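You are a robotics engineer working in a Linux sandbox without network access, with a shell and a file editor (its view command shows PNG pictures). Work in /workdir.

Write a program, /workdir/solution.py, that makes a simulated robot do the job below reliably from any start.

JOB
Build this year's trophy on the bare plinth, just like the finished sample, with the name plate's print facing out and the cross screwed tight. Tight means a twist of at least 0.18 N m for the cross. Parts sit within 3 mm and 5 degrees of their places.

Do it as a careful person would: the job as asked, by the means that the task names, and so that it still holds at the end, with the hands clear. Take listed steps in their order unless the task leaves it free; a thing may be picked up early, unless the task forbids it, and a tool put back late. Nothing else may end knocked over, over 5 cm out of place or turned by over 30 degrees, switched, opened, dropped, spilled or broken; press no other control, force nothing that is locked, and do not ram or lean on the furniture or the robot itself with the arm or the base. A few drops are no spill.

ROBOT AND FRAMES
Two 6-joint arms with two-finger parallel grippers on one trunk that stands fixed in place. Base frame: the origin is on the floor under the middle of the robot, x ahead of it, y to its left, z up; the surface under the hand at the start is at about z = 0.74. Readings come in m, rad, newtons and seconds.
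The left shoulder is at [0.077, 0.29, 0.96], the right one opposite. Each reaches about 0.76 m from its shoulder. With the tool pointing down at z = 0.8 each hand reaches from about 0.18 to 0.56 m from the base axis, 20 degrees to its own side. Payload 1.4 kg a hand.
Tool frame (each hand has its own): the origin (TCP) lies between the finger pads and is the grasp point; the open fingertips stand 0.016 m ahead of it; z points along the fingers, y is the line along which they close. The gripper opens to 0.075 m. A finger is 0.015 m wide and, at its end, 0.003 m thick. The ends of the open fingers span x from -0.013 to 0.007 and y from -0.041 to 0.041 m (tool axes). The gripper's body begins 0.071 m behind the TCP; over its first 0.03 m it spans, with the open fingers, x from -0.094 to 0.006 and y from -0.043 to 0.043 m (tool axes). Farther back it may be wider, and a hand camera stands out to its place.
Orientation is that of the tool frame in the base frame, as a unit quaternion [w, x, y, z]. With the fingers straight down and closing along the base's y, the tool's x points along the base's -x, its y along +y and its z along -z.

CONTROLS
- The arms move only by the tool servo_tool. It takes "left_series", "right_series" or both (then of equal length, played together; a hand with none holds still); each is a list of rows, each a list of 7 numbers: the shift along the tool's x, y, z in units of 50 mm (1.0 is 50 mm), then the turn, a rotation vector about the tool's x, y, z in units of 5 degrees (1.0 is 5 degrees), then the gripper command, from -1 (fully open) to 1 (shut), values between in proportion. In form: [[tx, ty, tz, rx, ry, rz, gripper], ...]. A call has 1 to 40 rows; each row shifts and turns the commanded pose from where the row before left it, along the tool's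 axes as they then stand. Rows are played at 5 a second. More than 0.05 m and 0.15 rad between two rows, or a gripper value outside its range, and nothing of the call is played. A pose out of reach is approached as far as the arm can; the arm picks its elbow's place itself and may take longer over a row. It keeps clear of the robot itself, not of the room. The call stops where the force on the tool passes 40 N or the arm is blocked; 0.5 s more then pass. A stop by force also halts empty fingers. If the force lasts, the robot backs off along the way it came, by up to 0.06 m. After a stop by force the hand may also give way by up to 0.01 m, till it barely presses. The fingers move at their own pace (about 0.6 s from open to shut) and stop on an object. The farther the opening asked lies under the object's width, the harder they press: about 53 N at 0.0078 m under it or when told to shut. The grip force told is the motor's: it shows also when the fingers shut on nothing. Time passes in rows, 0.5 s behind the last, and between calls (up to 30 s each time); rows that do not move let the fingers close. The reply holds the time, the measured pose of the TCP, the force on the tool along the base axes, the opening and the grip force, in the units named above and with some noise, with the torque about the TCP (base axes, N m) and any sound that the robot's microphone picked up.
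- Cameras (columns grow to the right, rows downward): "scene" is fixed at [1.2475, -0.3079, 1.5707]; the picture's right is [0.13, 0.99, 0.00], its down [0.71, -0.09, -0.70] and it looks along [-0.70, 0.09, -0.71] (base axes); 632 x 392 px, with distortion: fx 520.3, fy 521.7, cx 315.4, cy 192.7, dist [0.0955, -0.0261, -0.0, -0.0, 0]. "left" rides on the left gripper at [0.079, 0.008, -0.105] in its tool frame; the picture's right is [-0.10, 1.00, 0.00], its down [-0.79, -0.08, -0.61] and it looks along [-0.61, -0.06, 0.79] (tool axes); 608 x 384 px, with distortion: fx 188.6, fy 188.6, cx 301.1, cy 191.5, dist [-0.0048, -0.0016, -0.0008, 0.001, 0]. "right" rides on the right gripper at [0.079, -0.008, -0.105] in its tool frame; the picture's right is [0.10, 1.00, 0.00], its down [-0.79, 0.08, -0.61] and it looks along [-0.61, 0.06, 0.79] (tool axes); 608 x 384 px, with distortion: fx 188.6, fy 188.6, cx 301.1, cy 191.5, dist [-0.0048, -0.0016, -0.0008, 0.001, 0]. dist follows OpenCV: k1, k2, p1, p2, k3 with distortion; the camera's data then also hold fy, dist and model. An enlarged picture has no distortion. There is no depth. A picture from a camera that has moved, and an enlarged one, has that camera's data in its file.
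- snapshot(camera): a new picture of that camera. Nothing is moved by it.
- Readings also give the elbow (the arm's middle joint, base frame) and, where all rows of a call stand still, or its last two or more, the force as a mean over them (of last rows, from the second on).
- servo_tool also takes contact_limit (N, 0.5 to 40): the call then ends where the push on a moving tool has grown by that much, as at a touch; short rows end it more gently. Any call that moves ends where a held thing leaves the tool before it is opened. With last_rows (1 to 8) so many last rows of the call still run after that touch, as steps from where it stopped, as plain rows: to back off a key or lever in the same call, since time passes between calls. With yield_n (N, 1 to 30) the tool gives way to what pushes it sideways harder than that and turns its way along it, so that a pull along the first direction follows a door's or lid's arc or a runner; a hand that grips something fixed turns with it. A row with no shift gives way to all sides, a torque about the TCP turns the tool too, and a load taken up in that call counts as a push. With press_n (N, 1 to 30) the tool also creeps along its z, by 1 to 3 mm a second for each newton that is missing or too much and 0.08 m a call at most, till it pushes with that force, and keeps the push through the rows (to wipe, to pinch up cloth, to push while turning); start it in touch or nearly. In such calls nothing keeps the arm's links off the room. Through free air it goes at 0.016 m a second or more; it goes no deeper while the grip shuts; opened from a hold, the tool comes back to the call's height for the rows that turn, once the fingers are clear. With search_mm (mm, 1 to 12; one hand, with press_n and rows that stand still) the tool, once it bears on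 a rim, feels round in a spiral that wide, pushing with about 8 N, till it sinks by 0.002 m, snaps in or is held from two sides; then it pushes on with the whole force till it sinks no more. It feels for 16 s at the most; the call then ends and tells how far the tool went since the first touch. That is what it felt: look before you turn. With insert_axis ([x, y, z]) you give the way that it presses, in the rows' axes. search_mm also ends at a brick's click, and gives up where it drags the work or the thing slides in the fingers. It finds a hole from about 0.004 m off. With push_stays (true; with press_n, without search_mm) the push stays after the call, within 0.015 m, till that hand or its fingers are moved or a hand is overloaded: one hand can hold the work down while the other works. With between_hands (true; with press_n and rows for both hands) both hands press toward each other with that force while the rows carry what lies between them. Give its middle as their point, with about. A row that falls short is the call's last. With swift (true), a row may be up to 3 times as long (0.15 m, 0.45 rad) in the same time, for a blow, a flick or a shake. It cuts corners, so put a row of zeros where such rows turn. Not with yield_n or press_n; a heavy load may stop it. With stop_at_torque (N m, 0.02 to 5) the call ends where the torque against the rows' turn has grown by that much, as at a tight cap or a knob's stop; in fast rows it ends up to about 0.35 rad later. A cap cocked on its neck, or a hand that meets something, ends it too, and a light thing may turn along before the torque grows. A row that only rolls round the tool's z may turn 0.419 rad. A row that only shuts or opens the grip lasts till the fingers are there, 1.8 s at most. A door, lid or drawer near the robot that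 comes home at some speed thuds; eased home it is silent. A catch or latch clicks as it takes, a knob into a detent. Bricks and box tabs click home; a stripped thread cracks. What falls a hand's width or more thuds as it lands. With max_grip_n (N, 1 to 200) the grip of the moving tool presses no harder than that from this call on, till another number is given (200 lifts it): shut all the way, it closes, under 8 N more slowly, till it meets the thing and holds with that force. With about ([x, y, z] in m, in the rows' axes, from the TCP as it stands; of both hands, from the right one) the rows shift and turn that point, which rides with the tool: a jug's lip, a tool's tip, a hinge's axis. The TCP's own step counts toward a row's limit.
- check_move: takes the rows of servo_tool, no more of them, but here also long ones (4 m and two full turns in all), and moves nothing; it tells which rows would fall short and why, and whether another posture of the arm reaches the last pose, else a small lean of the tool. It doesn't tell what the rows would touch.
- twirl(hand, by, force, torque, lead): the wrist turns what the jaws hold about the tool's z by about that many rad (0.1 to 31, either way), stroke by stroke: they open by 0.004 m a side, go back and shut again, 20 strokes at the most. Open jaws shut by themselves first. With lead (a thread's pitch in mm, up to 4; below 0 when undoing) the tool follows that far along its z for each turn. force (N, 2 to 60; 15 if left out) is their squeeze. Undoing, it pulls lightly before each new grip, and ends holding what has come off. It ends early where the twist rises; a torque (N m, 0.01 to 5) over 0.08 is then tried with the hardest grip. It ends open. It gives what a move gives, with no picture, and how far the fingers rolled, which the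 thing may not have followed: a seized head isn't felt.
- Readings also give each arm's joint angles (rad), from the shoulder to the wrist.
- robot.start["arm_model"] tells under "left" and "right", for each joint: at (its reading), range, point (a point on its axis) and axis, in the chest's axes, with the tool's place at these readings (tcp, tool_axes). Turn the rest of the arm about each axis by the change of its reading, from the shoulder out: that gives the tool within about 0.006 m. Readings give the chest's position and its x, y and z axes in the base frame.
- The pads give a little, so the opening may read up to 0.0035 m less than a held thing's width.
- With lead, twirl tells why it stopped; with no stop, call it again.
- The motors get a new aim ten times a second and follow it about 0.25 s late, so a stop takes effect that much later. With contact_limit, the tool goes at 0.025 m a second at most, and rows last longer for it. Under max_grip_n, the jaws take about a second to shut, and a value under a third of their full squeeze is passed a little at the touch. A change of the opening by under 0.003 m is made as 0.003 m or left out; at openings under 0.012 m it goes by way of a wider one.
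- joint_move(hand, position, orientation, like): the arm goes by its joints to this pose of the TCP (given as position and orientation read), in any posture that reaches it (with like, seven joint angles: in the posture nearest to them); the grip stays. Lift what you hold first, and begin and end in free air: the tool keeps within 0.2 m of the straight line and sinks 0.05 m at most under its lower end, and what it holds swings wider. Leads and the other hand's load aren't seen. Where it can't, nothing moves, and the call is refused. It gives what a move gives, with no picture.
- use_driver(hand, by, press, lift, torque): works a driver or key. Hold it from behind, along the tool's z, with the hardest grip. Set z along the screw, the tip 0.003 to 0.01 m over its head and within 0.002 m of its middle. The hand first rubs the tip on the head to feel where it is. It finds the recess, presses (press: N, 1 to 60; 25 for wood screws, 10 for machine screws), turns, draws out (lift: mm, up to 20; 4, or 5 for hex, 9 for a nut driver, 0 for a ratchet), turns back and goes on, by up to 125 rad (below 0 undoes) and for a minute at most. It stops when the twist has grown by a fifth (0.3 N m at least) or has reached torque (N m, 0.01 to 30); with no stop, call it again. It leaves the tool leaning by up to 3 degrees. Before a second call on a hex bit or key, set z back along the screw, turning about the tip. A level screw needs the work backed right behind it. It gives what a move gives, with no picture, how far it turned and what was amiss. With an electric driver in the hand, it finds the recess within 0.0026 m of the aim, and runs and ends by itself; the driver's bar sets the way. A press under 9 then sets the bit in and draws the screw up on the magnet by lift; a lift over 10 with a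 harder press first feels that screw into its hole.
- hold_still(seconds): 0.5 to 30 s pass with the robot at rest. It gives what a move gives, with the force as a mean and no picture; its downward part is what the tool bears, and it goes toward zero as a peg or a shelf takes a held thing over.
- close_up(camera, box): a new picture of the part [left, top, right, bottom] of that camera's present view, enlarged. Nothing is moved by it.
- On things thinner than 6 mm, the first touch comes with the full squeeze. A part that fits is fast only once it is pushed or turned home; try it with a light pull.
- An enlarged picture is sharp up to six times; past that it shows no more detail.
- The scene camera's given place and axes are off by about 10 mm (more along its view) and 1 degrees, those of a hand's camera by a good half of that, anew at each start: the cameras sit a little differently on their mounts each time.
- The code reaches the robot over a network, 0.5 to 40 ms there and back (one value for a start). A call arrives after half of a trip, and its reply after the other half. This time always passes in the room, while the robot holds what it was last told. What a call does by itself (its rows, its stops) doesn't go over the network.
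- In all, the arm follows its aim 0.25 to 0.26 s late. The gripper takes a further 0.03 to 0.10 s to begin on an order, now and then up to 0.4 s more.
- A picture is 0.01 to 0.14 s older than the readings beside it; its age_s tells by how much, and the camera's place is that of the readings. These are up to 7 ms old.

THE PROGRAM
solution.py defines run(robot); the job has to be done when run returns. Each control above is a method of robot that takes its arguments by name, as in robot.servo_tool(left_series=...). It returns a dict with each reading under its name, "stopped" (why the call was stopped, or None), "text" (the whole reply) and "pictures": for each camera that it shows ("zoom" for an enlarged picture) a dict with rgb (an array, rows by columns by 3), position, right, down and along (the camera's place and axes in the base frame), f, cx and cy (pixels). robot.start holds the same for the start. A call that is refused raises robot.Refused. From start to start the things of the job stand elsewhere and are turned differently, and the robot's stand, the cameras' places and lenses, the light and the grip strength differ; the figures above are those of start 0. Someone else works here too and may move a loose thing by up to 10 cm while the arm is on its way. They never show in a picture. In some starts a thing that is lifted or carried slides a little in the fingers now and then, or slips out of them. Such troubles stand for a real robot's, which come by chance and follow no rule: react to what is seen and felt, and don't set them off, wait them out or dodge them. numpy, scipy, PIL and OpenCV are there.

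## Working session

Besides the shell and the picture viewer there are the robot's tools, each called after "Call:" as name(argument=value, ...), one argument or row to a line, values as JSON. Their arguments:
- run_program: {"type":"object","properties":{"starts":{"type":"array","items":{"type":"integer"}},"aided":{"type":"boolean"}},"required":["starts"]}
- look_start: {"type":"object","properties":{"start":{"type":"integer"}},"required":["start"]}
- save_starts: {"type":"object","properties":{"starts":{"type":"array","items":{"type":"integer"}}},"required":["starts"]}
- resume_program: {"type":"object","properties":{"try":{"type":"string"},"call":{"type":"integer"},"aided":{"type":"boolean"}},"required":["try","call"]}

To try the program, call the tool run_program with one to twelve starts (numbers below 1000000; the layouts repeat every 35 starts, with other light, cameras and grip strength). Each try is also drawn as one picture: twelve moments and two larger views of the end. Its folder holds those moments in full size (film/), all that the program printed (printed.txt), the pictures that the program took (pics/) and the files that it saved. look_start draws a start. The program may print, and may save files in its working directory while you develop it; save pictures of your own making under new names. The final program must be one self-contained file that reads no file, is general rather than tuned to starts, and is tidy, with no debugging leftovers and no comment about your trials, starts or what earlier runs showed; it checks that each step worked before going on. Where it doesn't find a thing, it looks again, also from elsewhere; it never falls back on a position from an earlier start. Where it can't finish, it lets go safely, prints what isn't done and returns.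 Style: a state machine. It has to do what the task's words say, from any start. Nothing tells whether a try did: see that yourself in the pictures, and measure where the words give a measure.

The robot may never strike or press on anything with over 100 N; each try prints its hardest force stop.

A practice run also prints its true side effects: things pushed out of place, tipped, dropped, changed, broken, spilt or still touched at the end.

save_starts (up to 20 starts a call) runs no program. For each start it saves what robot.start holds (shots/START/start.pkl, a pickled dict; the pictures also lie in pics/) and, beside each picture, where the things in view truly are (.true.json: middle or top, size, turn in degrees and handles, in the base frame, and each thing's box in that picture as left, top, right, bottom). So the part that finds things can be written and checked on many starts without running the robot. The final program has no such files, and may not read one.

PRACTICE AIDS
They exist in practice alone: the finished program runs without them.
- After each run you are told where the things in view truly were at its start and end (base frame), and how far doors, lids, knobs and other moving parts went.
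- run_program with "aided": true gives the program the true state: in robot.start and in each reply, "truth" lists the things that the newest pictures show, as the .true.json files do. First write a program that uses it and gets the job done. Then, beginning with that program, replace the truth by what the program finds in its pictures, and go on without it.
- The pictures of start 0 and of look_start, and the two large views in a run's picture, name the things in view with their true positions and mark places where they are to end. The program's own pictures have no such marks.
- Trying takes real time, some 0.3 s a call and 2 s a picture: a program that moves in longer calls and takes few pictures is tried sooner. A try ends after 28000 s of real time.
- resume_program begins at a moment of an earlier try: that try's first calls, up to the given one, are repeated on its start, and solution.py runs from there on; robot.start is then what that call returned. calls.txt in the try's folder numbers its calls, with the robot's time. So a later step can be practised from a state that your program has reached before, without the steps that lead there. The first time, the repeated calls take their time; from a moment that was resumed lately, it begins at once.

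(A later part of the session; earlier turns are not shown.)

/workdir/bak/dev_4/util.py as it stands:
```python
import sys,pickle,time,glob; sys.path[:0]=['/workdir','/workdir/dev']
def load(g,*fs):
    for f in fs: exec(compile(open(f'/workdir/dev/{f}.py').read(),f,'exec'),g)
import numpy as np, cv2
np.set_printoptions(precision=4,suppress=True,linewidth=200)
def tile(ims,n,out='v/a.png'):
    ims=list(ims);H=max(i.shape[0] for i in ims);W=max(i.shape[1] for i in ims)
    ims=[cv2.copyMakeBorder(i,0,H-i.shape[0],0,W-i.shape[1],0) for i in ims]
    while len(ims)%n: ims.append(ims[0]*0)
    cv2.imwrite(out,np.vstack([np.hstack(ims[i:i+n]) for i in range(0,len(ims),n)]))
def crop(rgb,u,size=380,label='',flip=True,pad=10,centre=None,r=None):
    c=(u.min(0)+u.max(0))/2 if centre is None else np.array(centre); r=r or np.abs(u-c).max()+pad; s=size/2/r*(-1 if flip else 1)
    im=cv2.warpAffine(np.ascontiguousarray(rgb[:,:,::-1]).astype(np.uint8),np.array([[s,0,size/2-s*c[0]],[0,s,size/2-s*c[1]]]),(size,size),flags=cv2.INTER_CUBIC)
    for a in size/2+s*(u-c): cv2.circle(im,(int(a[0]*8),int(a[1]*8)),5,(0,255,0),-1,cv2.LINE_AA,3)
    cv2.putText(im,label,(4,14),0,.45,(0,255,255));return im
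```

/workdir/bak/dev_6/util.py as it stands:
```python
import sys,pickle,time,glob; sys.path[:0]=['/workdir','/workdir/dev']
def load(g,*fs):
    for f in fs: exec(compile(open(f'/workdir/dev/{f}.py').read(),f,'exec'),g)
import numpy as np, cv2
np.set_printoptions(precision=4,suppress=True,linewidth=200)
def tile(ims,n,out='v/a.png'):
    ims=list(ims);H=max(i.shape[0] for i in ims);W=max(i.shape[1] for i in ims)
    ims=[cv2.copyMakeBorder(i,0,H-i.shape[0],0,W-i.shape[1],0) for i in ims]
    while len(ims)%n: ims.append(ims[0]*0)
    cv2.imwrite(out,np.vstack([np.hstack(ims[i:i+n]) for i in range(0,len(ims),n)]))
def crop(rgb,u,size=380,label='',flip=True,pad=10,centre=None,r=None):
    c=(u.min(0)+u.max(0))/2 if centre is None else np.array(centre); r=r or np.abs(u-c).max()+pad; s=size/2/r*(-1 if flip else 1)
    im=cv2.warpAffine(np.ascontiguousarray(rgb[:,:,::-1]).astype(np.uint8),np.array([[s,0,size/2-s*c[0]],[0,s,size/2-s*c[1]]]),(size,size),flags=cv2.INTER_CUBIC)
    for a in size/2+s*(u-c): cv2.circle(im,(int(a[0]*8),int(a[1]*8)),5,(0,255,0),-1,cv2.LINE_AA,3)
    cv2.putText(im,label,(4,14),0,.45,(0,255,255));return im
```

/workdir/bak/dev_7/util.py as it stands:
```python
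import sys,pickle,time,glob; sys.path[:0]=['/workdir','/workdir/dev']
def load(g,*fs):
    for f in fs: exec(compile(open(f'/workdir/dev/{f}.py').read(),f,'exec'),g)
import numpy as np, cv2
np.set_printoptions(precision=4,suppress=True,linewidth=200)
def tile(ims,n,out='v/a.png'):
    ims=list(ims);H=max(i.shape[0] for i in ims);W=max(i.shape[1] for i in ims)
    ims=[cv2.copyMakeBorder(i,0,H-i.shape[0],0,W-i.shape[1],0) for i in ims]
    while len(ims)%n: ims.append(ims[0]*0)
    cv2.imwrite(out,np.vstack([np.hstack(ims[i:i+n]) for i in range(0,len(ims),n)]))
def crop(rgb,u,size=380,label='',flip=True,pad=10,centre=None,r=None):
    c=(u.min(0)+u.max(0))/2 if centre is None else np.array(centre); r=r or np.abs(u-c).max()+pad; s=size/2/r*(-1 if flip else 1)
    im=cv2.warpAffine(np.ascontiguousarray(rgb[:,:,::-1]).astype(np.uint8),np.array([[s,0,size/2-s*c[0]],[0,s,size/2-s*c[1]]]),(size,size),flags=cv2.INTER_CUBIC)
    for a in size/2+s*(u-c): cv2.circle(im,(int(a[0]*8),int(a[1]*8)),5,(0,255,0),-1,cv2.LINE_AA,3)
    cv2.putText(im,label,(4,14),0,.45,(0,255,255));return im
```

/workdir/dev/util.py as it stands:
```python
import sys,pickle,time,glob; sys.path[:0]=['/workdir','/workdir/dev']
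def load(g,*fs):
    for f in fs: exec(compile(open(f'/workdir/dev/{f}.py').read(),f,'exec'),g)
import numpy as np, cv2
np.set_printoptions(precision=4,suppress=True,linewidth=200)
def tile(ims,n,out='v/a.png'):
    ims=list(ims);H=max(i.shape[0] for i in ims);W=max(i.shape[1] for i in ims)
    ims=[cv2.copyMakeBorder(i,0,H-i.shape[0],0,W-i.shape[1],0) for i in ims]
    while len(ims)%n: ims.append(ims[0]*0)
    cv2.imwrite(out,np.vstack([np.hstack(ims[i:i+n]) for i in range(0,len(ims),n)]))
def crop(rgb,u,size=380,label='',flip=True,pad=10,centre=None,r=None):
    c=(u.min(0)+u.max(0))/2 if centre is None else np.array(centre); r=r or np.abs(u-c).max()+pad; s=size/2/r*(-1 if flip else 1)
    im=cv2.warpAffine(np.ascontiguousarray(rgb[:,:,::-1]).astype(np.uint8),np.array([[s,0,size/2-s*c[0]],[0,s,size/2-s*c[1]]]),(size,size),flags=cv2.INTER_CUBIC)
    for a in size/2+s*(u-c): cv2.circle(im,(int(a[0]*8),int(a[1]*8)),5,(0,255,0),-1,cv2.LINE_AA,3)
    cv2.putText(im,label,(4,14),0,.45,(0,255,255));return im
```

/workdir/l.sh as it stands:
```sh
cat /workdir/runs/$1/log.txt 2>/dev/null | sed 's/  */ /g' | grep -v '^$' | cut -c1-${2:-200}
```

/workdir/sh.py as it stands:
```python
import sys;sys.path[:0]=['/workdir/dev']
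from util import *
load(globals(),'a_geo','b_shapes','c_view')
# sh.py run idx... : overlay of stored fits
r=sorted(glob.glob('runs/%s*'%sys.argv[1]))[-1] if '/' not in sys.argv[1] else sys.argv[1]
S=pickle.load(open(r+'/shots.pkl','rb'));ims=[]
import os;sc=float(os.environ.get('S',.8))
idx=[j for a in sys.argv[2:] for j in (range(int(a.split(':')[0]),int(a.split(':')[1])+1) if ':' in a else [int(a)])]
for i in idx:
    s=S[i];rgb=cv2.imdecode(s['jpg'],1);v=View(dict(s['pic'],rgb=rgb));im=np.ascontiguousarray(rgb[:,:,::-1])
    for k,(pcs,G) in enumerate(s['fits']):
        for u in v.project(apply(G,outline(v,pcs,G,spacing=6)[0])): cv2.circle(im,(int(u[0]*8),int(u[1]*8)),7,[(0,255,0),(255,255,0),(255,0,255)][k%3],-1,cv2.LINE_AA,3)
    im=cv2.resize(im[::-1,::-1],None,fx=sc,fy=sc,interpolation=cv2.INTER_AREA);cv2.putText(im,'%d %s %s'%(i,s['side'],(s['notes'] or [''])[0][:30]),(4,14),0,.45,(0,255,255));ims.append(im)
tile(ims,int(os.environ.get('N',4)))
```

```bash
cd /workdir && cat dev/h_sight.py
```

```text
# ---------------------------------------------------------------- looking about

def around(obstacle, height):
    """A ring of points a little outside an obstacle."""
    return circle(np.hypot(*obstacle[3:5]) + obstacle[6] + 0.01, height, 8) + [*obstacle[:2], 0]


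def well_inside(shown):
    """The places of the grid that are shown together with their four neighbours."""
    return shown & (~shown @ (cdist(GRID, GRID) < 0.05) == 0)


class Lookout:
    """Finds out where the hands and the things truly are."""

    def __init__(self, arms, bench):
        self.arms, self.bench = arms, bench
        self.random = np.random.default_rng(1)

    def rest_posture(self, arm, variant=0):
        sign = np.sign(arm.linkage.base[1])
        heading, lean, x, y = ((-0.15, 0.35, 0.26, 0.31), (-0.5, 0.45, 0.29, 0.22), (0.1, 0.15, 0.25, 0.27))[variant % 3]
        return arm.posture(pose(leaning(sign * heading, lean), (x, sign * y, self.bench.table + 0.32)))

    def rest(self, arm, obstacles):
        if np.abs(arm.joints - self.rest_posture(arm)).max() > 0.1:
            arm.go(self.rest_posture(arm), obstacles)

    def viewpoints(self, arm, obstacles, low, high, count, towards=None):
        """Random postures that are clear of the obstacles, with the TCP between two corners."""
        places = self.random.uniform(low, high, (count, 3))
        aims = places - arm.linkage.base if towards is None else towards - places
        headings = np.arctan2(aims[:, 1], aims[:, 0]) + self.random.uniform(-0.8, 0.8, count)
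        leans = self.random.uniform(*((-0.3, 0.6) if towards is None else (0, 1.1)), count)
        postures = arm.posture(np.array([pose(leaning(*angles), place) for place, *angles in zip(places, headings, leans)]))
        postures = postures[arm.linkage.slack(postures) > 0.12]
        return postures[arm.clearance(postures, obstacles) > 0.03]

    def high_viewpoints(self, arm, count, towards=None):
        """Viewpoints on the arm's own side that are safe whatever stands on the table."""
        near, far = np.sort(np.sign(arm.linkage.base[1]) * np.array([-0.1, 0.42]))
        return self.viewpoints(arm, self.bench.unknown(), (0.2, near, self.bench.table + 0.2),
                               (0.55 if towards is not None else 0.66, far, self.bench.table + 0.38), count, towards)

    def measure_hand(self, arm, calibration):
        for variant in range(3):
            arm.go(self.rest_posture(arm, variant), self.bench.unknown())
            view = arm.look(apply(arm.tool, block((7,), (-45, 45), (16, -20))))
            fit = fit_fingers(view, arm.opening, arm.mount)
            note('fingers',fit.support,fit.error,twist(inverse(arm.mount)@inverse(fit.frame))/MM)
            if fit.support > 0.8:
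                return calibration.add_fingers(arm, fit)
        raise Trouble("the %s fingers were not found in their camera's picture" % arm.side)

    def find_plinth(self):
        """Searches for the plinth that is being built on. Returns the arm that sees it, and its fit."""
        bench = self.bench
        for variant in (1, 2, 0):
            for arm in self.arms:
                arm.go(self.rest_posture(arm, variant), bench.unknown())
                for place in dark_blocks(arm.look(), bench.table)[:3]:
                    if bench.sample is None or np.linalg.norm(place - bench.sample[:3, 3]) > 0.05:
                        fit = first_plinth_fit(arm.look(place + PLINTH_POINTS, 1.8), place, bench.built)
                        if fit:
                            return arm, fit
        raise Trouble("the plinth was not found")

    def find_plinth_again(self):
        arm, fit = self.find_plinth()
        self.bench.plinth, self.bench.plinth_lost = self.upright(arm.camera, fit.frame), False

    def calibrate(self):
        """Looks at the plinth from many postures to learn how each arm's readings are off."""
        bench, obstacles = self.bench, self.bench.unknown()
        for arm in self.arms:
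            self.rest(arm, obstacles)
        calibration = Calibration(self.arms, bench.table)
        for arm in self.arms:
            self.measure_hand(arm, calibration)
        calibration.add_plinth(*self.find_plinth())
        for arm in self.arms:
            self.rest(arm.other, obstacles)
            used, points = [arm.joints], apply(calibration.plinth, PLINTH_POINTS)
            postures = self.high_viewpoints(arm, 3000, points.mean(0))
            postures = postures[arm.sees(postures, points).all(1)]
            while calibration.agreeing(arm) < 7:
                if len(used) > 14 or not len(postures):
                    raise Trouble("the sightings of the plinth disagree")
                apart = np.linalg.norm(postures[:, None] - used, axis=2).min(1)
                used.append(postures[np.argsort(apart)[int(len(apart) * (0.5 if len(used) < 2 else 0.95))]])
                arm.go(used[-1], obstacles)
                doubt = 1 / (1 + calibration.agreeing(arm))
                view = arm.look(apply(calibration.plinth, PLINTH_POINTS), 1.25 + 0.7 * doubt)
                fit = fit_plinth(view, inverse(arm.camera) @ calibration.plinth, 0.015 * doubt, 0.04 * doubt)
                note(arm.side,fit.support,twist(inverse(calibration.plinth)@arm.camera@fit.frame)/MM)
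                if fit.support > 0.85:
                    calibration.add_plinth(arm, fit)
        bench.plinth = calibration.plinth
        bench.table = bench.plinth[2, 3] - PLINTH_HEIGHT
        note('cal',calibration.values/MM,*[np.linalg.norm(calibration.sighting_misses(a),axis=1) for a in self.arms])

    def find_sample(self, arm, view):
        bench = self.bench
        for place in dark_blocks(view, bench.table):
            if np.linalg.norm(place - bench.plinth[:3, 3]) > 0.1:
                close = arm.look(np.vstack([place + PLINTH_POINTS, place + 0.2 * UP]), 1.4)
                fit = first_plinth_fit(close, place, list(SHAPES))
                if fit:
                    return self.upright(arm.camera, fit.frame)
        return None

    def upright(self, camera, frame):
        """A plinth's pose on the table, from its pose in a camera's frame."""
        seen = camera @ frame
        return standing(*seen[:2, 3], self.bench.table + PLINTH_HEIGHT, bearing(seen[:3, 0]))

    @staticmethod
    def legible(eyes, points):
        """For each eye and point on the table: is the view near and steep enough to tell what lies there?"""
        return np.sum((points - eyes) ** 2, -1) < 0.9 * (eyes - points)[..., 2]

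    def in_view(self, arm, points, obstacles):
        return arm.sees(arm.joints, points, obstacles)[0] & self.legible(arm.camera[:3, 3], points)

    def scan(self, arm):
        """Brings the bench up to date with all that one wide picture shows. Returns the places of unexplained things."""
        bench, view, into = self.bench, arm.look(), inverse(arm.camera)
        if bench.sample is None:
            bench.sample = self.find_sample(arm, view)
        tall, eye = bench.trophies(), arm.camera[:3, 3]
        shown = self.in_view(arm, bench.grid, tall)
        columns, rows = view.project(apply(into, bench.grid[shown])).T.astype(int)
        bench.bare[shown] |= view.maps["table"][rows.clip(0, view.height - 1), columns.clip(0, view.width - 1)] > 0.8
        known, confirmed, leads = np.zeros((view.height, view.width), bool), [], []

        def zone_of(pieces, frame):
            distance = np.linalg.norm(apply(frame, pieces[0]).mean(0) - eye)
            return grown(silhouette(view, pieces, into @ frame), int(view.focal * 0.005 / distance) + 1)

        taken = view.maps["yellow"] + view.maps["white"] > 0.5
        bench.clutter = [thing for thing in bench.clutter if not self.in_view(arm, around(thing, bench.table), tall).all()
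                         or taken[zone_of([around(thing, bench.table)], np.eye(4))].mean() > 0.03]
        for name, frame in list(bench.loose.items()):
            shape, zone = bench.shapes[name], zone_of(bench.shapes[name].pieces, frame)
            if not self.in_view(arm, apply(frame, shape.corners), bench.things([name])).all():
                known |= zone
            elif view.maps[shape.material][zone].sum() > 0.4 * silhouette(view, shape.pieces, into @ frame).sum():
                known |= zone
                confirmed.append(name)
            else:
                note('gone',name)
                del bench.loose[name]
        for name in sorted(bench.fallen.difference(bench.loose, bench.built)):
            if self.look_for(arm, view, name):
                known |= zone_of(SHAPES[name].pieces, bench.loose[name])
        for patch in patches(view, 12):
            place = view.on_plane(centroid(patch), bench.table + 0.008)
            rim = grown(patch, 3) & ~grown(patch, 1)
            if (known[patch].mean() < 0.3 and view.maps["table"][rim].mean() > 0.3 and self.legible(eye, place)
                    and unblocked(eye[None], place[None], tall, 0.003)[0] and not self.examine(arm, view, patch, confirmed)):
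                leads.append(place)
        return leads

    def unexplained(self, view, name):
        """The patches of a thing's material that are none of the other known things."""
        bench, material = self.bench, "white" if SHAPES[name].material == "white" else "gold"
        pieces = [apply(frame, bench.shapes[other].points) for other, frame in bench.loose.items() if other != "holder"]
        for plinth, names in ((bench.plinth, bench.built), (bench.sample, SHAPES)):
            if plinth is not None:
                pieces += [apply(plinth, piece) for piece in SLOT_RIM + [np.vstack(placed(other)) for other in names]]
        seen = [piece for piece in (apply(inverse(view.camera), piece) for piece in pieces) if piece[:, 2].min() > 0.005]
        size = round(view.focal * 0.004)
        mask = (view.maps[material] > 0.5) & view.over_table & ~grown(silhouette(view, seen, np.eye(4)), size // 2 + 1)
        return [filled(blob) for blob in blobs(grown(grown(mask, -(size // 2)), size // 2), 8 * size ** 2)]

    def look_for(self, arm, view, name):
        """Takes a close look at whatever might be a fallen thing, nearest to where it was first. True if it is found."""
        bench, eye = self.bench, arm.camera[:3, 3]
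        places = [view.on_plane(centroid(patch), bench.table + 0.012) for patch in self.unexplained(view, name)]
        places = [place for place in places if self.legible(eye, place)]
        for place in sorted(places, key=lambda place: np.linalg.norm(place - bench.last_seen.get(name, bench.plinth)[:3, 3]))[:4]:
            close = arm.look(place + block((-40, 40), (-40, 40), (-12, 20)))
            pixel = close.project(apply(inverse(arm.camera), place))
            floors = [floor[2] for floor in bench.floors(place).values()]
            for patch in sorted(self.unexplained(close, name), key=lambda patch: np.linalg.norm(centroid(patch) - pixel))[:1]:
                frame = fit_fallen(close, patch, name, floors, lambda frame: self.covers(arm, name, frame))
                if frame is not None:
                    bench.enter(name, frame)
                    return True
        return False

    def covers(self, arm, name, frame):
        """All that may hide a thing from an arm's camera."""
        fingers_seen = [apply(inverse(arm.camera) @ arm.other.tool, piece) for piece in fingers(arm.other.opening)]
        near = np.linalg.norm((arm.other.tool - frame)[:3, 3]) < 0.06
        return arm.finger_covers() + fingers_seen * int(near) + self.bench.covers(arm.camera, name, apply(frame, SHAPES[name].corners))

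    def examine(self, arm, view, patch, confirmed):
        """Takes a close look at an unexplained patch, and enters it as one of the job's things (True) or as clutter."""
        bench = self.bench
        edge = np.argwhere(grown(patch, 2) & ~grown(patch, 1))[:, ::-1]
        spread = np.array([view.on_plane(pixel, bench.table) for pixel in edge])
        middle = view.on_plane(centroid(patch), bench.table)
        if arm.sees(arm.joints, spread, bench.trophies()).mean() < 0.5 or np.ptp(spread, axis=0).max() > 0.2:
            return False
        close = arm.look(spread, 1.6)
        pixel = close.project(apply(inverse(arm.camera), middle))
        near = sorted(patches(close, 0.3 * patch.sum()), key=lambda other: np.linalg.norm(centroid(other) - pixel))
        ruled_out = {*confirmed, *bench.built, *bench.fallen, "name plate" if "name plate" in bench.fallen else "holder"}
        shapes = {name: shape for name, shape in AT_REST.items() if name not in ruled_out}
        covers = arm.finger_covers() + bench.covers(arm.camera, None, [middle + 0.03 * unit(arm.camera[:3, 3] - middle)])
        found = identify(close, near[0], bench.table, shapes, covers) if near else None
        if found:
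            bench.enter(*found)
            confirmed.append(found[0])
            return True
        if not view.contains(edge, 1).all() or view.maps["table"][edge[:, 1], edge[:, 0]].mean() < 0.55:
            return False
        sight = middle - arm.camera[:3, 3]
        depth = np.ptp(spread @ level(bearing(sight)))
        height = min(depth * -sight[2] / np.hypot(*sight[:2]), np.ptp(spread, axis=0).max())
        bench.add_clutter(footprint(spread + height * UP))
        note('clutter',footprint(spread + height * UP))
        return False

    def survey(self, wanted, hint=None):
        """Looks over the table from fresh viewpoints until the wanted things are found.

        With a hint it looks near that place first; without one it goes on until little is left unseen.
        """
        bench = self.bench
        reach = np.min([np.linalg.norm(GRID - arm.linkage.base[:2], axis=1) for arm in self.arms], 0)
        worth, doubt = 1.0 * (reach < 0.74) * (np.abs(GRID[:, 1]) < 0.62), np.full(len(GRID), 6.0)
        if hint is not None:
            worth *= 1 + 30 * (np.linalg.norm(GRID - hint[:2], axis=1) < 0.14)
        for arm in self.arms:
            self.rest(arm, bench.obstacles())
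        choices = []
        for arm in self.arms:
            postures = self.high_viewpoints(arm, 2000)[:250]
            eyes = (arm.linkage.forward(postures) @ arm.mount)[:, None, :3, 3]
            shown = self.legible(eyes, bench.grid) & arm.sees(postures, bench.grid, alone=True)
            choices += [(arm, *choice) for choice in zip(postures, well_inside(shown))]
        for _ in range(14):
            arm, posture, expected = choices.pop(int(np.argmax([worth @ choice[2] for choice in choices])))
            found = all(name in bench.loose for name in wanted)
            if found and (hint is not None or bench.sample is not None and worth @ expected < 25):
                break
            self.rest(arm.other, bench.unknown())
            arm.go(posture, bench.unknown())
            leads = self.scan(arm)
            note('survey',arm.side,arm.camera[:3,3],worth@expected,len(bench.loose),np.array(leads)[:,:2].tolist() if leads else '')
            worth *= np.where(well_inside(self.in_view(arm, bench.grid, bench.trophies())), 0.05, np.where(expected, 0.5, 1))
            for lead in leads:
                near = np.linalg.norm(GRID - lead[:2], axis=1) < 0.04
                worth[near], doubt[near] = doubt[near], doubt[near] / 3

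    def sight(self, arm, name, frame, shift, tilt=0.01, border=1.5):
        """A thing's pose as this arm now sees it, or None if it is not near the given pose; for the plate also its face."""
        shape = (self.bench.shapes if name in self.bench.loose else SHAPES)[name]
        view = arm.look(apply(frame, shape.corners + np.sign(shape.corners - shape.middle) * shift), border)
        covers = self.covers(arm, name, frame)
        fit = fit_thing(view, shape, inverse(arm.camera) @ frame, shift, tilt, covers)
        note('measure',name,fit.support,share(view,shape.material,shape.pieces,fit.frame,covers),(twist(inverse(frame)@arm.camera@fit.frame)/MM).round(1),fit=(shape.pieces,fit.frame))
        if fit.support < (0.55 if share(view, shape.material, shape.pieces, fit.frame, covers) > 0.5 else 0.9):
            return None, None
        face, flip = read_plate(view, fit.frame) if shape is PLATE else (None, np.eye(4))
        return arm.camera @ fit.frame @ flip, face

    def measure(self, *arguments):
        return self.sight(*arguments)[0]

    def read_print(self, name):
        """Looks at the faces of a fallen plate from close by, until it is clear where its print is."""
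        bench, choices, faces = self.bench, [], []
        frame = bench.loose[name]
        middle, marks = apply(frame, PLATE.middle), apply(frame, (PLATE.middle + PLATE.corners) / 2)
        for arm in self.arms:
            self.rest(arm, bench.obstacles())
        for arm in self.arms:
            postures = self.viewpoints(arm, bench.obstacles(), middle + [-0.2, -0.2, 0.06], middle + [0.1, 0.2, 0.2], 3000, middle)
            postures = postures[arm.sees(postures, marks, bench.things([name, "holder"])).all(1)]
            sights = (arm.linkage.forward(postures) @ arm.mount)[:, :3, 3] - middle
            choices += [(sight @ frame[:3, 0] / np.linalg.norm(sight) ** 1.5, arm, posture) for sight, posture in zip(sights, postures)]
        choices.sort(key=lambda choice: choice[0])
        for squareness, arm, posture in sorted(choices[:1] + choices[-1:], key=lambda choice: -abs(choice[0])):
            if "printed" not in faces and squareness * frame[2, 0] > -0.6 * abs(squareness):
                self.rest(arm.other, bench.obstacles())
                arm.go(posture, bench.obstacles())
                seen, face = self.sight(arm, name, bench.loose[name], 0.01, 0.1)
                faces.append(face)
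                if seen is not None:
                    bench.enter(name, levelled(name, seen))
        if not any(faces):
            del bench.loose[name]
            raise Trouble("the print of the name plate could not be read")

    def misplacement(self, arm, plinth, name, yaw=0.0):
        """How far a thing is from its place on the plinth, along and about its own axes; None if it is not seen there."""
        goal = arm.camera @ plinth @ goal_on_plinth(name) @ pose(turn(yaw * UP))
        seen = self.measure(arm, name, goal, 0.005 if name == "cross" else 0.003, (0.02, 0.02, 0.1))
        return None if seen is None else twist(inverse(goal) @ seen)

    def watch(self, watcher, across, postures):
        """Puts an arm where it sees the whole trophy across a heading, clear of the other arm's postures.

        Returns the plinth's pose in its camera's frame.
        """
        bench = self.bench
        tip = apply(bench.plinth, ROD_LENGTH * UP)
        points = np.vstack([apply(bench.plinth, PLINTH_POINTS), tip - 0.02 * UP, tip + circle(0.025, 0.02, 6)])
        choices = self.viewpoints(watcher, bench.obstacles(), tip + [-0.25, -0.3, -0.02], tip + [0.1, 0.3, 0.15], 6000, tip)
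        choices = choices[watcher.sees(choices, points, alone=True).all(1) & watcher.sees(choices, points[:-6]).all(1)]
        choices = choices[watcher.apart(choices, watcher.other, postures) > 0.035]
        if not len(choices):
            raise Trouble("the %s arm finds no place to watch the rod from" % watcher.side)
        sights = tip - (watcher.linkage.forward(choices) @ watcher.mount)[:, :3, 3]
        lengths = np.linalg.norm(sights, axis=1)
        behind = tip + sights * (tip[2] - bench.table) / np.maximum(-sights[:, 2:], 0.01)
        plain = (cdist(behind, bench.grid[bench.bare]) < 0.05).sum(1) > 3
        plain &= unblocked(behind, tip + 0.2 * sights, bench.things(["rod"]), 0.03)
        costs = (np.abs(np.abs(wrap(np.arctan2(sights[:, 1], sights[:, 0]) - across)) - np.pi / 2) * 3
                 + np.abs(np.arcsin(-sights[:, 2] / lengths) - 20 * DEG) * 3 + lengths * 8 - 0.9 * plain)
        note('watch',len(choices),plain[np.argmin(costs)],costs.min(),sights[np.argmin(costs)],across/DEG)
        watcher.go(choices[np.argmin(costs)], bench.obstacles())
        return self.measure_plinth(watcher)

    def face_trophy(self, arm):
        """Puts an arm in front of the trophy and the other at rest. Returns the plinth's pose in its camera's frame."""
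        self.rest(arm.other, self.bench.obstacles())
        return self.watch(arm, bearing(self.bench.plinth[:3, 1]) - 0.4 * np.sign(arm.linkage.base[1]), [arm.other.joints])

    def measure_plinth(self, arm):
        bench = self.bench
        view = arm.look(apply(bench.plinth, PLINTH_POINTS), 1.3)
        fit = fit_plinth(view, inverse(arm.camera) @ bench.plinth, 0.006, 0.015, arm.finger_covers(), bench.built)
        note('plinth',fit.support,twist(inverse(bench.plinth)@arm.camera@fit.frame)/MM,fit=(PLINTH_FACE,fit.frame))
        bench.plinth_lost = fit.support < 0.6
        if bench.plinth_lost:
            raise Trouble("the plinth is not where it was")
        return fit.frame
```

```bash
cd /workdir && S=.7 N=2 python3 sh.py runs/047_start49 50 58 && cp v/a.png v/b.png && S=.55 N=3 python3 sh.py runs/047_start34 100 103 105 108 117 118 && sh l.sh 047_start36 150 | grep -v "thing\|scan" | tail -75 | head -60
```

```text
426[125] settle 4
427[126] slot 0.98 0.94 miss [ 1.3 3.3 6.1 5.8 -0.4 13. ] hold [-0.8 0.1 -0.1 0.7 8.6 13.7]
429[126] settle 2
430[127] slot 0.89 0.95 miss [ 3.3 1.6 6.4 -3.9 -18. -10.7] hold [ 0.3 0. 0.2 -1.4 -8.9 -8.7]
432[127] settle 2
433[128] slot 0.95 0.94 miss [ 1.1 3.7 6.3 6.2 1.2 12.3] hold [-0.3 -0.1 -0.1 0.2 8.9 9.3]
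435[128] settle 2
436[129] slot 0.88 0.94 miss [ 3.1 2.1 6.6 -3. -13.4 -15.9] hold [ 0.5 0.1 0.1 -1.1 -6.5 -13.8]
439[129] settle 3
440[130] slot 0.89 0.93 miss [ 0.9 2.7 6.6 1. -1.9 7.2] hold [-0. -0.2 -0. -0.6 1. 5.3]
441[130] settle 1
441[130] TROUBLE the name plate did not come to rest over its place
441[130] == RECOVER name plate
 truth []
447[130] == ROUTE name plate
448[131] measure name plate 0.91 0.67 [-0.9 0.3 -0.1 6.6 10.7 16.9]
448[131] print 46.58 1.00 0.01 0.01 0.056948714
448[131] == INSERT_PLATE name plate
453[132] measure name plate 0.90 0.59 [ 0.8 -0.3 0.6 4.3 -17.5 -6.2]
453[132] print 95.65 1.00 0.01 0.01 0.09294618
454[133] slot 0.91 0.96 miss [ 0.7 -0.5 40.5 -4.4 -20. -2.7] hold [ 0.1 -0.1 0. 0.5 0.6 -1.1]
457[134] slot 0.91 0.94 miss [ 1.1 0.1 11.6 5.2 7.7 0.8] hold [-0.4 0.1 -0. -0.6 9.8 2.6]
460[134] settle 3
461[135] slot 0.57 0.93 miss [-0.5 2. 5. 10.4 13.7 -2. ] hold [-1.4 -0.3 -0.2 1.2 -0.8 -3. ]
463[135] settle 2
464[136] slot 0.95 0.93 miss [ 3.2 1.3 5.4 3.7 -1.6 -14.2] hold [ 0.6 -0.1 0.1 -0.9 -7.8 -21.1]
466[136] settle 2
467[137] slot 0.95 0.95 miss [ 1. 3. 5.5 12. 14. 7.6] hold [-0.1 -0.1 -0. -1. 4.6 5.7]
468[137] settle 1
469[138] slot 0.82 0.94 miss [ 3.2 0.8 5.1 6.6 -1. -16.7] hold [ 0.9 -1.1 -0.5 0.9 -8.5 -20.9]
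471[138] settle 2
472[139] slot 0.86 0.95 miss [-0.6 2.5 5.1 17.3 21.3 20.9] hold [-1.7 -0.1 -0. 1.5 11.6 20.5]
475[139] settle 3
476[140] slot 0.90 0.95 miss [ 3.4 1.2 6. 10.4 -0.2 -5.3] hold [ 0.8 -0.1 -0. 0.5 -5.5 -1.2]
478[140] settle 2
479[141] slot 0.85 0.94 miss [ 1.1 3.6 6.2 18.7 15.9 8.8] hold [-0.3 0.4 0.2 -1.5 6. 7.5]
480[141] settle 1
481[142] slot 0.82 0.96 miss [ 3.2 1.8 6.2 12.4 2.2 -15.8] hold [ 0.8 -0.4 -0.1 0.1 -7.1 -19.3]
483[142] settle 2
483[142] TROUBLE the name plate did not come to rest over its place
483[142] == RECOVER name plate
 truth []
489[142] == ROUTE name plate
490[143] measure name plate 0.83 0.59 [-0.2 1.2 0.6 -5.4 -2. 7.6]
490[143] print 121.34 1.00 0.03 0.14 0.06434033
490[143] == INSERT_PLATE name plate
495[144] measure name plate 0.90 0.58 [-1.1 0.4 -0.4 7.2 5.5 28.1]
495[144] print 63.82 1.00 0.00 0.03 0.007127618
496[145] slot 0.95 0.95 miss [-1.9 -0. 39.7 -1.8 4.5 30.9] hold [ 0.1 0.1 -0.1 0.7 2.2 -2.1]
499[146] slot 0.92 0.94 miss [ 1.4 0.6 11.5 3.5 3.3 -0.7] hold [-0.3 -0.2 0. -0.3 4.1 1.6]
504[146] settle 5
505[147] slot 0.93 0.92 miss [ 1. 2.7 6.2 9.8 3.4 -5. ] hold [ 0.4 -0. 0.1 -0.3 -6.8 -5.8]
506[147] settle 1
507[148] slot 0.83 0.95 miss [ 3.1 1.8 6.3 5.1 -3.9 -21.1] hold [ 0.5 -0.1 -0. 0.1 -0. -20.7]
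508[148] settle 1
509[149] slot 0.92 0.96 miss [ 1.1 2.7 6.2 10.4 6.7 10.3] hold [-0.2 0. -0. -0.3 1.7 9.5]
510[149] settle 1
511[150] slot 0.88 0.95 miss [ 3.1 2.1 6.3 7.9 -1.4 -21.9] hold [ 0.6 -0.1 0. 0.7 -1.2 -19.4]
512[150] settle 1
513[151] slot 0.89 0.95 miss [ 1.1 3.2 6.4 12.8 7.1 12.1] hold [-0.4 0.1 0.1 -0.8 0.2 13. ]
```

View /workdir/v/b.png

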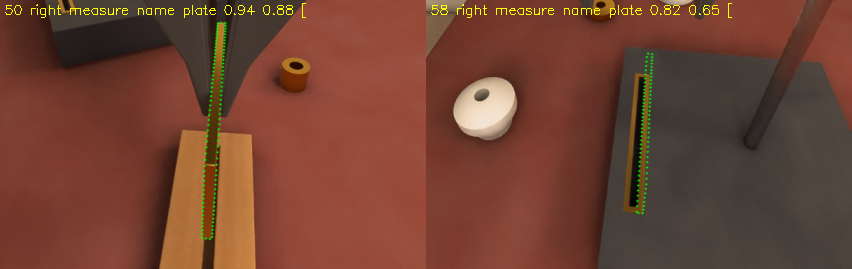

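View /workdir/v/a.png

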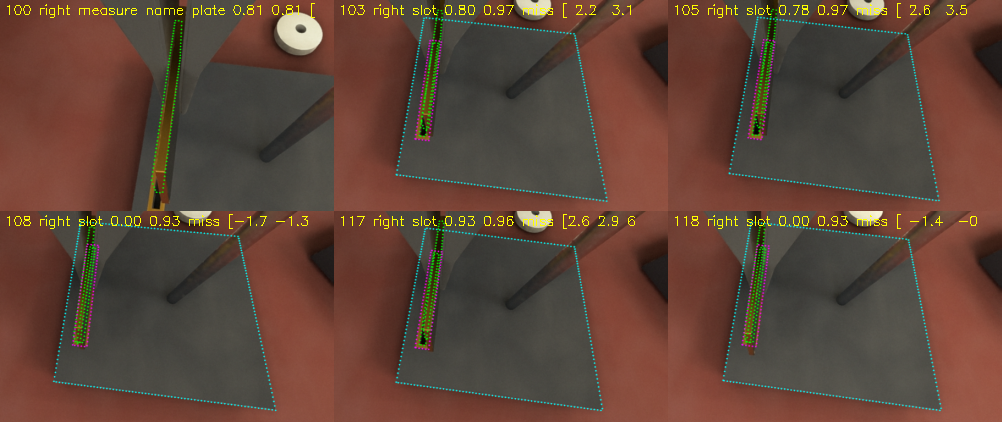

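```bash
cd /workdir && cat dev/f_find.py
```

```text
# ---------------------------------------------------------------- finding things in pictures

def twist(frame):
    return np.concatenate([frame[..., :3, 3], turn_vector(frame[..., :3, :3])], -1)


def nudged(frame, change):
    return frame @ pose(turn(change[3:]), change[:3])


def fit_fingers(view, opening, mount):
    """The tool's pose in its camera's frame, tried from several distances."""
    pieces, fits = fingers(opening)[:6], []
    for nearer in np.arange(-18, 19, 6) * MM:
        guess = shifted(inverse(mount), (0, 0, -nearer))
        _, frame = sighted(view, [(pieces, "dark")], guess, 0.2)
        roots = apply(frame, block((-90, 15), (-80, 80), (-22, -60)))
        fits.append(Fit([(view, pieces, "dark", [roots])], pose(guess[:3, :3], frame[:3, 3]), [0.01] * 6))
    return max(fits, key=lambda fit: fit.support - 0.1 * fit.error)


def front_of_plinth(built):
    """The brass at the plinth's front: the slot's rim, and the plate once it stands in it."""
    return SLOT_RIM + ([apply(goal_on_plinth("name plate"), PLATE_TOP)] if "name plate" in built else [])


def fit_plinth(view, guess, shift, tilt, covers=(), built=()):
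    """The plinth's pose in the camera's frame, from a guess that may be off by a shift and a tilt."""
    spread, swing = [shift] * 3 + [tilt] * 3, 2 * (shift / np.linalg.norm(guess[:3, 3]) + tilt)
    front, fits = front_of_plinth(built), []
    stack = [np.vstack(placed(name)) for name in built if name != "name plate"]

    def hidden(frame, pieces):
        return list(covers) + [apply(frame, piece) for piece in stack + pieces]

    for body, reaches in (([(PLINTH_BLOCK, "dark")], (10, 5, -3)), ([], (-20, -14, -8, -5)), ([(PLINTH_FACE, "grey")], (4, -4))):
        _, frame = sighted(view, body + [(front, "brass")], guess, swing)
        if shift > 0.004:
            frame = Fit([(view, *mark, hidden(frame, front[1:])) for mark in body] + [(view, front, "brass", hidden(frame, []))],
                        frame, spread, (30, 15, 8)).frame
        marks = [(view, pieces, material, hidden(frame, front[1:] + ROD))
                 for pieces, material in ((PLINTH_FACE, None), (SLOT_RIM, "brass"), (SLOT, None))]
        frame = Fit(marks[:2], frame, spread, reaches).frame
        fits.append(Fit(marks + [(view, ROD + ROD_TIP, None, hidden(frame, front[1:]))], frame, spread, (-4, -3, -2)))
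        if fits[-1].support > 0.93:
            break
    return max(fits, key=lambda fit: fit.support)


def share(view, material, pieces, frame, covers=()):
    """How much of a shape's uncovered silhouette shows a material."""
    mask = silhouette(view, pieces, frame) & ~silhouette(view, covers, np.eye(4))
    return float(view.maps[material][mask].mean()) if mask.any() else 0.0


def dark_blocks(view, table):
    """Places of the dark patches on the table that are about as large as a plinth, nearest first."""
    places = []
    for blob in blobs(grown(grown(view.maps["dark"] > 0.5, -1), 1), 150):
        place = view.on_plane(centroid(blob), table + 0.02)
        size = silhouette(view, PLINTH_BLOCK, inverse(view.camera) @ pose(None, place + 0.01 * UP)).sum()
        if 0.3 * size < blob.sum() < 2.8 * size and view.maps["table"][grown(blob, 4) & ~grown(blob, 2)].mean() > 0.5:
            places.append(place)
    return sorted(places, key=np.linalg.norm)


def first_plinth_fit(view, place, built=()):
    """Fits a plinth that is turned any way; None unless it fits well and its rod is as bare or as full as told."""
    guesses = [inverse(view.camera) @ pose(turn([0, 0, yaw]), place + 0.01 * UP) @ pose(None, (0.008, 0, 0))
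               for yaw in np.arange(0, 360, 15) * DEG]
    marks = [(PLINTH_BLOCK, "dark"), (front_of_plinth(built), "brass")]
    ranked = sorted((sighted(view, marks, guess, 0.1) for guess in guesses), key=lambda found: -found[0])
    fit = max((fit_plinth(view, frame, 0.015, 0.04, (), built) for _, frame in ranked[:3]), key=lambda fit: fit.support)
    shown = [share(view, STACK[name].material, placed(name), fit.frame) > 0.4 for name in ("round foot", "cone", "crown")]
    note('first',place,fit.support,shown,fit=(PLINTH_BLOCK,fit.frame))
    return fit if fit.support > (0.65 if built else 0.85) and shown[1] == ("cone" in built) and shown[2] >= ("crown" in built) else None


class Calibration:
    """Fits the arms' errors and the plinth's pose to sightings of the plinth.

    The values: for each arm six joint offsets, the flex of three joints and six for its camera's mount;
    then two for the tilt of the robot's stand and four for the plinth.
    """

    USUAL = np.r_[np.zeros(6), 0.001, 0.003, 0.005]
    SPREAD = np.array([0.02, 0.02, 0.02, 0.05, 0.04, 0.04, 0.001, 0.004, 0.008])

    def __init__(self, arms, table):
        self.arms, self.table = arms, table
        self.hands, self.sightings = {}, {arm: [] for arm in arms}
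        self.values = np.r_[np.tile(np.r_[self.USUAL, np.zeros(6)], 2), np.zeros(6)]
        self.plinth = None

    @staticmethod
    def whitener(fit, shift, tilt):
        return np.linalg.inv(np.linalg.cholesky(fit.covariance + np.diag([shift ** 2] * 3 + [tilt ** 2] * 3)))

    def add_fingers(self, arm, fit):
        self.hands[arm] = fit.frame, self.whitener(fit, 0.0001, 0.002)
        arm.mount = inverse(fit.frame)

    def add_plinth(self, arm, fit):
        if self.plinth is None:
            seen = arm.camera @ fit.frame
            self.values[32:] = *seen[:2, 3], self.table + PLINTH_HEIGHT, bearing(seen[:3, 0])
        self.sightings[arm].append((arm.links.copy(), inverse(fit.frame), self.whitener(fit, 0.0006, 0.003)))
        self.values = least_squares(self.misses, self.values, loss="soft_l1", f_scale=2, x_scale=0.01, max_nfev=25).x
        self.adopt(self.values)

    def adopt(self, values):
        middle = np.mean([arm.linkage.base for arm in self.arms], 0)
        for arm, own in zip(self.arms, values[:30].reshape(2, 15)):
            arm.offsets, arm.flex = own[:6], np.r_[0, own[6:9], 0, 0]
            arm.mount = inverse(nudged(self.hands[arm][0], own[9:]))
            arm.linkage.stand = pose(turn([*values[30:32], 0]), middle) @ pose(None, -middle)
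        self.plinth = standing(*values[32:])

    def sighting_misses(self, arm):
        if not self.sightings[arm]:
            return np.zeros((0, 6))
        links, unseen, whiteners = map(np.array, zip(*self.sightings[arm]))
        errors = unseen @ np.linalg.inv(arm.linkage.forward(arm.bent(links)) @ arm.mount) @ self.plinth
        return (whiteners @ twist(errors)[..., None])[..., 0]

    def misses(self, values):
        self.adopt(values)
        rows = [values[30:32] / 0.03, [(values[34] - self.table - PLINTH_HEIGHT) / 0.005]]
        for arm, own in zip(self.arms, values[:30].reshape(2, 15)):
            rows += [(own[:9] - self.USUAL) / self.SPREAD, self.hands[arm][1] @ own[9:], self.sighting_misses(arm).ravel()]
        return np.concatenate(rows)

    def agreeing(self, arm):
        """How many of an arm's sightings the fitted model explains."""
        return int(np.sum(np.linalg.norm(self.sighting_misses(arm), axis=1) < 8))


def fit_thing(view, shape, guess, shift, tilt, covers=()):
    """A thing's pose in the camera's frame, from a guess that may be off by a shift and a tilt."""
    spread = [shift] * 3 + [*np.broadcast_to(tilt, 3)]
    middle = apply(guess, shape.middle)
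    _, aimed = sighted(view, [(shape.pieces, shape.material)], guess, 1.5 * shift / np.linalg.norm(middle))
    found = shifted(guess, apply(aimed, shape.middle) - middle)
    outer = [(view, shape.pieces, shape.material, covers)]
    features = outer + [(view, [detail], None, covers) for detail in shape.details
                        if -unit(middle) @ guess[:3, 2] > 0.15]
    starts = [guess, found, Fit(outer, found, spread, (16, 8)).frame]
    return max((Fit(features, start, spread, (-7, -5, -3, -2)) for start in starts), key=lambda fit: fit.support)


def fit_hand(view, guess, opening, shape, hold, covers):
    """The other arm's tool pose in the camera's frame, from the joint outline of its fingers and what they hold."""
    pieces, load = fingers(opening)[:6], [apply(hold, piece) for piece in shape.pieces]
    _, aimed = sighted(view, [(load + pieces, "dark"), (load, shape.material)], guess, 0.012 / np.linalg.norm(guess[:3, 3]))
    starts = [guess, shifted(guess, (aimed - guess)[:3, 3])]
    return max((Fit([(view, pieces + load, None, covers)], start, [0.005] * 3 + [0.02] * 3, (-16, -12, -8, -5, -3)) for start in starts),
               key=lambda fit: fit.support)


def patches(view, least):
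    """The patches of yellow and white on the table, with their holes filled."""
    return blobs(filled(grown(grown(view.maps["yellow"] + view.maps["white"] > 0.5, 1), -1) & view.over_table), least)


def overlap(mask, patch, occupied):
    """How well a silhouette matches a patch; it may also reach over other occupied pixels."""
    return np.count_nonzero(mask & occupied) / max(np.count_nonzero(mask | patch), 1)


def laid_over(view, patch, occupied, shape, rest, floor):
    """Moves a resting pose over a floor to where its silhouette covers a patch. Returns how well it does, and that pose."""
    into, height = inverse(view.camera), floor + apply(rest, shape.middle)[2]
    place = view.on_plane(centroid(patch), height)
    frame = shifted(rest, (*place[:2], floor))
    mask = silhouette(view, shape.pieces, into @ frame)
    if not 0.4 < np.count_nonzero(mask) / np.count_nonzero(patch) < 2.5:
        return 0.0, frame
    for _ in range(1 if view.over_table[mask].all() else 4):
        frame = shifted(frame, place - view.on_plane(centroid(mask & view.over_table), height))
        mask = silhouette(view, shape.pieces, into @ frame)
    return overlap(mask, patch, occupied), frame


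def slid_to(view, frame, point, height):
    """Moves a pose along the line of sight until one of its points is at a height."""
    point = apply(frame, point)
    return shifted(frame, view.on_plane(view.project(apply(inverse(view.camera), point)), height) - point)


def identify(view, patch, table, shapes, covers):
    """Which of the named shapes lies on the table where a patch is, and its pose; None unless one clearly fits best."""
    into, white, occupied = inverse(view.camera), view.maps["yellow"][patch].mean() < 0.3, patch | (view.maps["table"] < 0.5)
    ranked = [(*laid_over(view, patch, occupied, shape, rest, table), name)
              for name, shape in shapes.items() if (shape.material == "white") == white for rest in rests(name)]
    found, tried = {}, Counter()
    for match, frame, name in sorted(ranked, key=lambda guess: -guess[0]):
        if match > 0 and tried[name] < 3 and tried.total() < 6:
            tried[name] += 1
            fit = fit_thing(view, shapes[name], into @ frame, 0.004, looseness(name, frame, 0.1), covers)
            score = min(overlap(silhouette(view, shapes[name].pieces, fit.frame), patch, occupied), fit.support)
            if name not in found or score > found[name][0]:
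                found[name] = score, name, frame, view.camera @ fit.frame
    best = sorted(found.values(), key=lambda guess: -guess[0])
    if best: note('identify',[(f[1],round(float(f[0]),2)) for f in best[:2]],fit=(AT_REST[best[0][1]].pieces,into@best[0][3]))
    if not best or best[0][0] < max([0.75] + [guess[0] + 0.1 for guess in best[1:]]):
        return None
    _, name, frame, seen = best[0]
    if name == "name plate":
        seen = seen @ read_plate(view, into @ seen)[1]
    middle = shapes[name].middle
    return name, slid_to(view, followed(frame, seen, middle), middle, apply(frame, middle)[2])


def fit_fallen(view, patch, name, floors, covers_of):
    """The pose of a thing that lies anyhow on one of the floors where a patch is; None unless it fits well."""
    shape, into, fits = SHAPES[name], inverse(view.camera), []
    ranked = sorted((laid_over(view, patch, patch, shape, rest, floor) for rest in falls(name) for floor in floors),
                    key=lambda guess: -guess[0])
    tried = []
    for match, frame in ranked:
        if match < 0.45 or len(tried) > 11:
            break
        if sum(abs(frame[2, 2] - other[2, 2]) < 0.01 for other in tried) < 3:
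            tried.append(frame)
            seen = Fit([(view, shape.pieces, shape.material, covers_of(frame))], into @ frame, [0.005] * 3 + [0.15] * 3, (24, 16, 8)).frame
            covers = covers_of(view.camera @ seen)
            fit = fit_thing(view, shape, seen, 0.004, 0.1, covers)
            shown = ~silhouette(view, covers, np.eye(4))
            mask, frame = silhouette(view, shape.pieces, fit.frame), view.camera @ fit.frame
            lowest = shape.points[np.argmin(shape.points @ frame[2, :3])]
            floor = min(floors, key=lambda floor: abs(floor - apply(frame, lowest)[2]))
            if abs(floor - apply(frame, lowest)[2]) < 0.008 and np.count_nonzero(mask & shown) > 0.55 * np.count_nonzero(mask):
                fits.append((fit.support + overlap(mask & shown, patch & shown, patch) - 0.2 * fit.error, slid_to(view, frame, lowest, floor), fit))
    if not fits:
        return None
    score, frame, fit = max(fits, key=lambda found: found[0])
    note('fallen',name,score,fit.support,fit.error,[round(float(f[0]),2) for f in fits],frame[:3,3],frame[2,:3],fit=(shape.pieces,fit.frame))
    return levelled(name, frame) if score > 1.5 else None


def read_plate(view, frame):
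    """Reads the face of a fitted plate that the camera sees: "printed", "blank" or None if it cannot be told.

    Also returns the half turn, if any, that puts the print on the right face and right way up.
    Only the upper line of the print reaches out to both sides.
    """
    eye = apply(inverse(frame), (0, 0, 0))
    along, up = np.meshgrid(np.linspace(-32, 32, 193), np.linspace(2, 32, 91))
    pixels = view.project(apply(frame, np.stack([np.full(up.shape, 1.5 * np.sign(eye[0])), along, up], -1) * MM))
    red, yellow = (cv2.remap(image, *np.float32(pixels).transpose(2, 0, 1), cv2.INTER_LINEAR)
                   for image in (view.rgb[..., 0], view.maps["yellow"]))
    strokes = cv2.morphologyEx(np.log(red + 6), cv2.MORPH_BLACKHAT, np.ones((1, 9))) > 0.15
    bands = [(np.abs(along) > 15) & (np.abs(up - height) < 3) for height in (27, 7)]
    upper, lower = (strokes[band].mean() for band in bands)
    note('print',abs(eye[0]) * view.focal / (eye @ eye),np.sign(eye[0]),upper,lower,min(yellow[band].mean() for band in bands))
    if abs(eye[0]) * view.focal / (eye @ eye) > 700 and view.contains(pixels).all():
        if max(upper, lower) > max(0.1, 2 * min(upper, lower)):
            return "printed", swung(PLATE, turn(np.pi * (eye[0] > 0) * UP) @ turn([np.pi * (lower > upper), 0, 0]))
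        if max(upper, lower) < 0.01 and min(yellow[band].mean() for band in bands) > 0.8:
            return "blank", swung(PLATE, turn(np.pi * (eye[0] < 0) * UP))
    return None, np.eye(4)


def looseness(name, frame, swing):
    """How far a resting thing may be turned from a guess, about each of its own axes."""
    free = np.abs(frame[2, :3]) if usual(name, frame) else np.ones(3)
    return 0.01 + swing * free * (1, 1, name not in STACK)


def followed(frame, seen, middle):
    """A resting pose, moved and turned about the upright to where its thing was seen."""
    turned = pose(turn(turn_vector(seen[:3, :3] @ frame[:3, :3].T) * UP) @ frame[:3, :3])
    return shifted(turned, apply(seen, middle) - apply(turned, middle))


def fit_rod(view, frame, lowest, reach, covers=()):
    """Moves a guess of the plinth's pose sideways until the bare part of its rod meets two straight edges."""
    step, axis, tip = 0.1 * MM, frame[:3, 2], apply(frame, ROD_LENGTH * UP)
    side = unit(np.cross(axis, tip))
    depths = np.arange(3 * MM, ROD_LENGTH - lowest, 0.25 * MM)
    middles = view.project(tip - depths[:, None] * axis)
    visible = view.contains(middles, 3)
    for cover in covers:
        visible &= ~within(hull_of(view, cover), middles)
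    depths = depths[visible]
    if len(depths) < 8:
        raise Trouble("the rod is hidden")
    width, count = round(2 * ROD_RADIUS / step), int((reach + ROD_RADIUS) / step) + 8
    best = (-1.0, None)
    for slant in np.arange(-0.03, 0.0301, max(0.002, 0.2 * MM / np.ptp(depths))):
        offsets = np.arange(-count, count + 1) * step + slant * (depths[:, None] - depths.mean())
        at = view.project(tip - depths[:, None, None] * axis + offsets[..., None] * side).astype(np.float32)
        strip = cv2.blur(cv2.remap(view.rgb, at[..., 0], at[..., 1], cv2.INTER_LINEAR, None, cv2.BORDER_REPLICATE), (1, 21))
        steep = np.linalg.norm(strip[:, 2:] - strip[:, :-2], axis=2)
        edges = cv2.dilate(ramp(steep - cv2.blur(steep, (15, 1)), 0.5, 5), np.ones((1, 3)))
        scores = np.sqrt(edges[:, width:] * edges[:, :-width]).mean(0)
        if scores.max() > best[0]:
            best = scores.max(), slant, (np.argmax(scores) + 1 + width / 2 - count) * step
    score, slant, offset = best
    pivot, lean = tip - depths.mean() * axis, turn(slant * np.cross(side, axis))
    guess = pose(lean, pivot - lean @ pivot + offset * side) @ frame
    bare = np.vstack([circle(ROD_RADIUS, ROD_LENGTH - depth) for depth in depths[[0, -1]]])
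    fit = Fit([(view, [bare], None, covers)], guess, [0.003] * 3 + [0.01] * 3, (-3, -2))
    fit.score = score
    return fit


def fit_tip(view, frame, reach, covers=()):
    """Moves a guess of the plinth's pose until the top of its full stack, and then the rod's tip, meet their edges."""
    neck, crown = placed("neck"), placed("crown")
    middle, starts = apply(frame, crown[0].mean(0)), [frame]
    for marks in ([(crown, "white"), (neck, "brass")], [(neck, "brass")]):
        _, aimed = sighted(view, marks, frame, 1.5 * reach / np.linalg.norm(middle))
        starts += [shifted(frame, apply(aimed, crown[0].mean(0)) - middle + lift * frame[:3, 2]) for lift in (0, -0.003, 0.003)]
    fits = [Fit([(view, neck + crown, None, covers)], start, [0.003] * 3 + [0.004] * 3, (-12, -9, -7, -5, -4)) for start in starts]
    stack = max(fits, key=lambda fit: fit.support)
    covers = list(covers) + [apply(stack.frame, piece * [0.85, 0.85, 1] - 0.0015 * UP) for piece in crown[-2:]]
    tip = Fit([(view, ROD_TIP, None, covers)], stack.frame, [0.0008] * 3 + [0.0005] * 3, (-5, -4, -3, -2))
    note(fit=(neck+crown,stack.frame))
    return tip if tip.support > 0.6 else stack
```

```bash
cd /workdir && sed -n '/^class Fit\|^Fit\|^def fit_outline\|^def align/,$p' dev/c_view.py | head -130
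```

```text
class Fit:
    """A shape's pose in the camera's frame, fitted to the edges in one or more views from one place.

    features: (view, convex pieces, material or None, covers) for each outline that is to be matched.
    spread: how far the guess may be off, along and about the shape's own axes.
    """

    def __init__(self, features, guess, spread, reaches=(24, 12, 6, -3, -2)):
        self.frame, self.support, self.error = guess, 0.0, np.inf
        self.covariance = np.diag(np.square(spread))
        change = np.zeros(6)
        for reach in reaches:
            matches = [self.match(*feature, reach) for feature in features]
            if sum(np.count_nonzero(match[-1] > 0.3) for match in matches) < 12:
                self.support = 0.0
                return
            for _ in range(4):
                slopes, misses, weights = (np.concatenate(part) for part in
                                           zip(*(self.linearise(*match) for match in matches)))
                scale = max(0.6, abs(reach) / 4)
                trust = weights / (1 + (misses / scale) ** 2) ** 2 / (2.5 * scale) ** 2
                information = (slopes.T * trust) @ slopes + np.diag(1 / np.square(spread))
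                change += np.linalg.solve(information, (slopes.T * trust) @ misses - change / np.square(spread))
                self.frame = guess @ pose(turn(change[3:]), change[:3])
        self.covariance = np.linalg.inv(information)
        close = (np.abs(misses) < 1.2) & (weights > 0.3)
        self.support = float(close.mean())
        self.error = float(np.sqrt(np.mean(misses[close] ** 2))) if close.any() else np.inf

    def match(self, view, pieces, material, covers, reach):
        """Positive reaches look for the end of the material, negative ones for the exact colour step."""
        points, normals = outline(view, pieces, self.frame, covers)
        pixels = view.project(apply(self.frame, points))
        if not len(points):
            offsets = weights = np.zeros(0)
        elif reach > 0 and material:
            offsets, weights = view.material_edges(pixels, normals, material, reach)
            weights = np.where(weights > 0.3, weights, 0.0)
        else:
            offsets, weights = view.colour_edges(pixels, normals, abs(reach))
        return view, points, normals, pixels + offsets[:, None] * normals, weights

    def linearise(self, view, points, normals, targets, weights):
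        seen = apply(self.frame, points)
        depth = np.maximum(seen[:, 2:], 0.005)
        along = view.focal / depth * np.c_[normals, -np.sum(normals * seen[:, :2], 1) / depth[:, 0]]
        along = along @ self.frame[:3, :3]
        return np.c_[along, np.cross(points, along)], np.sum((targets - view.project(seen)) * normals, 1), weights
```

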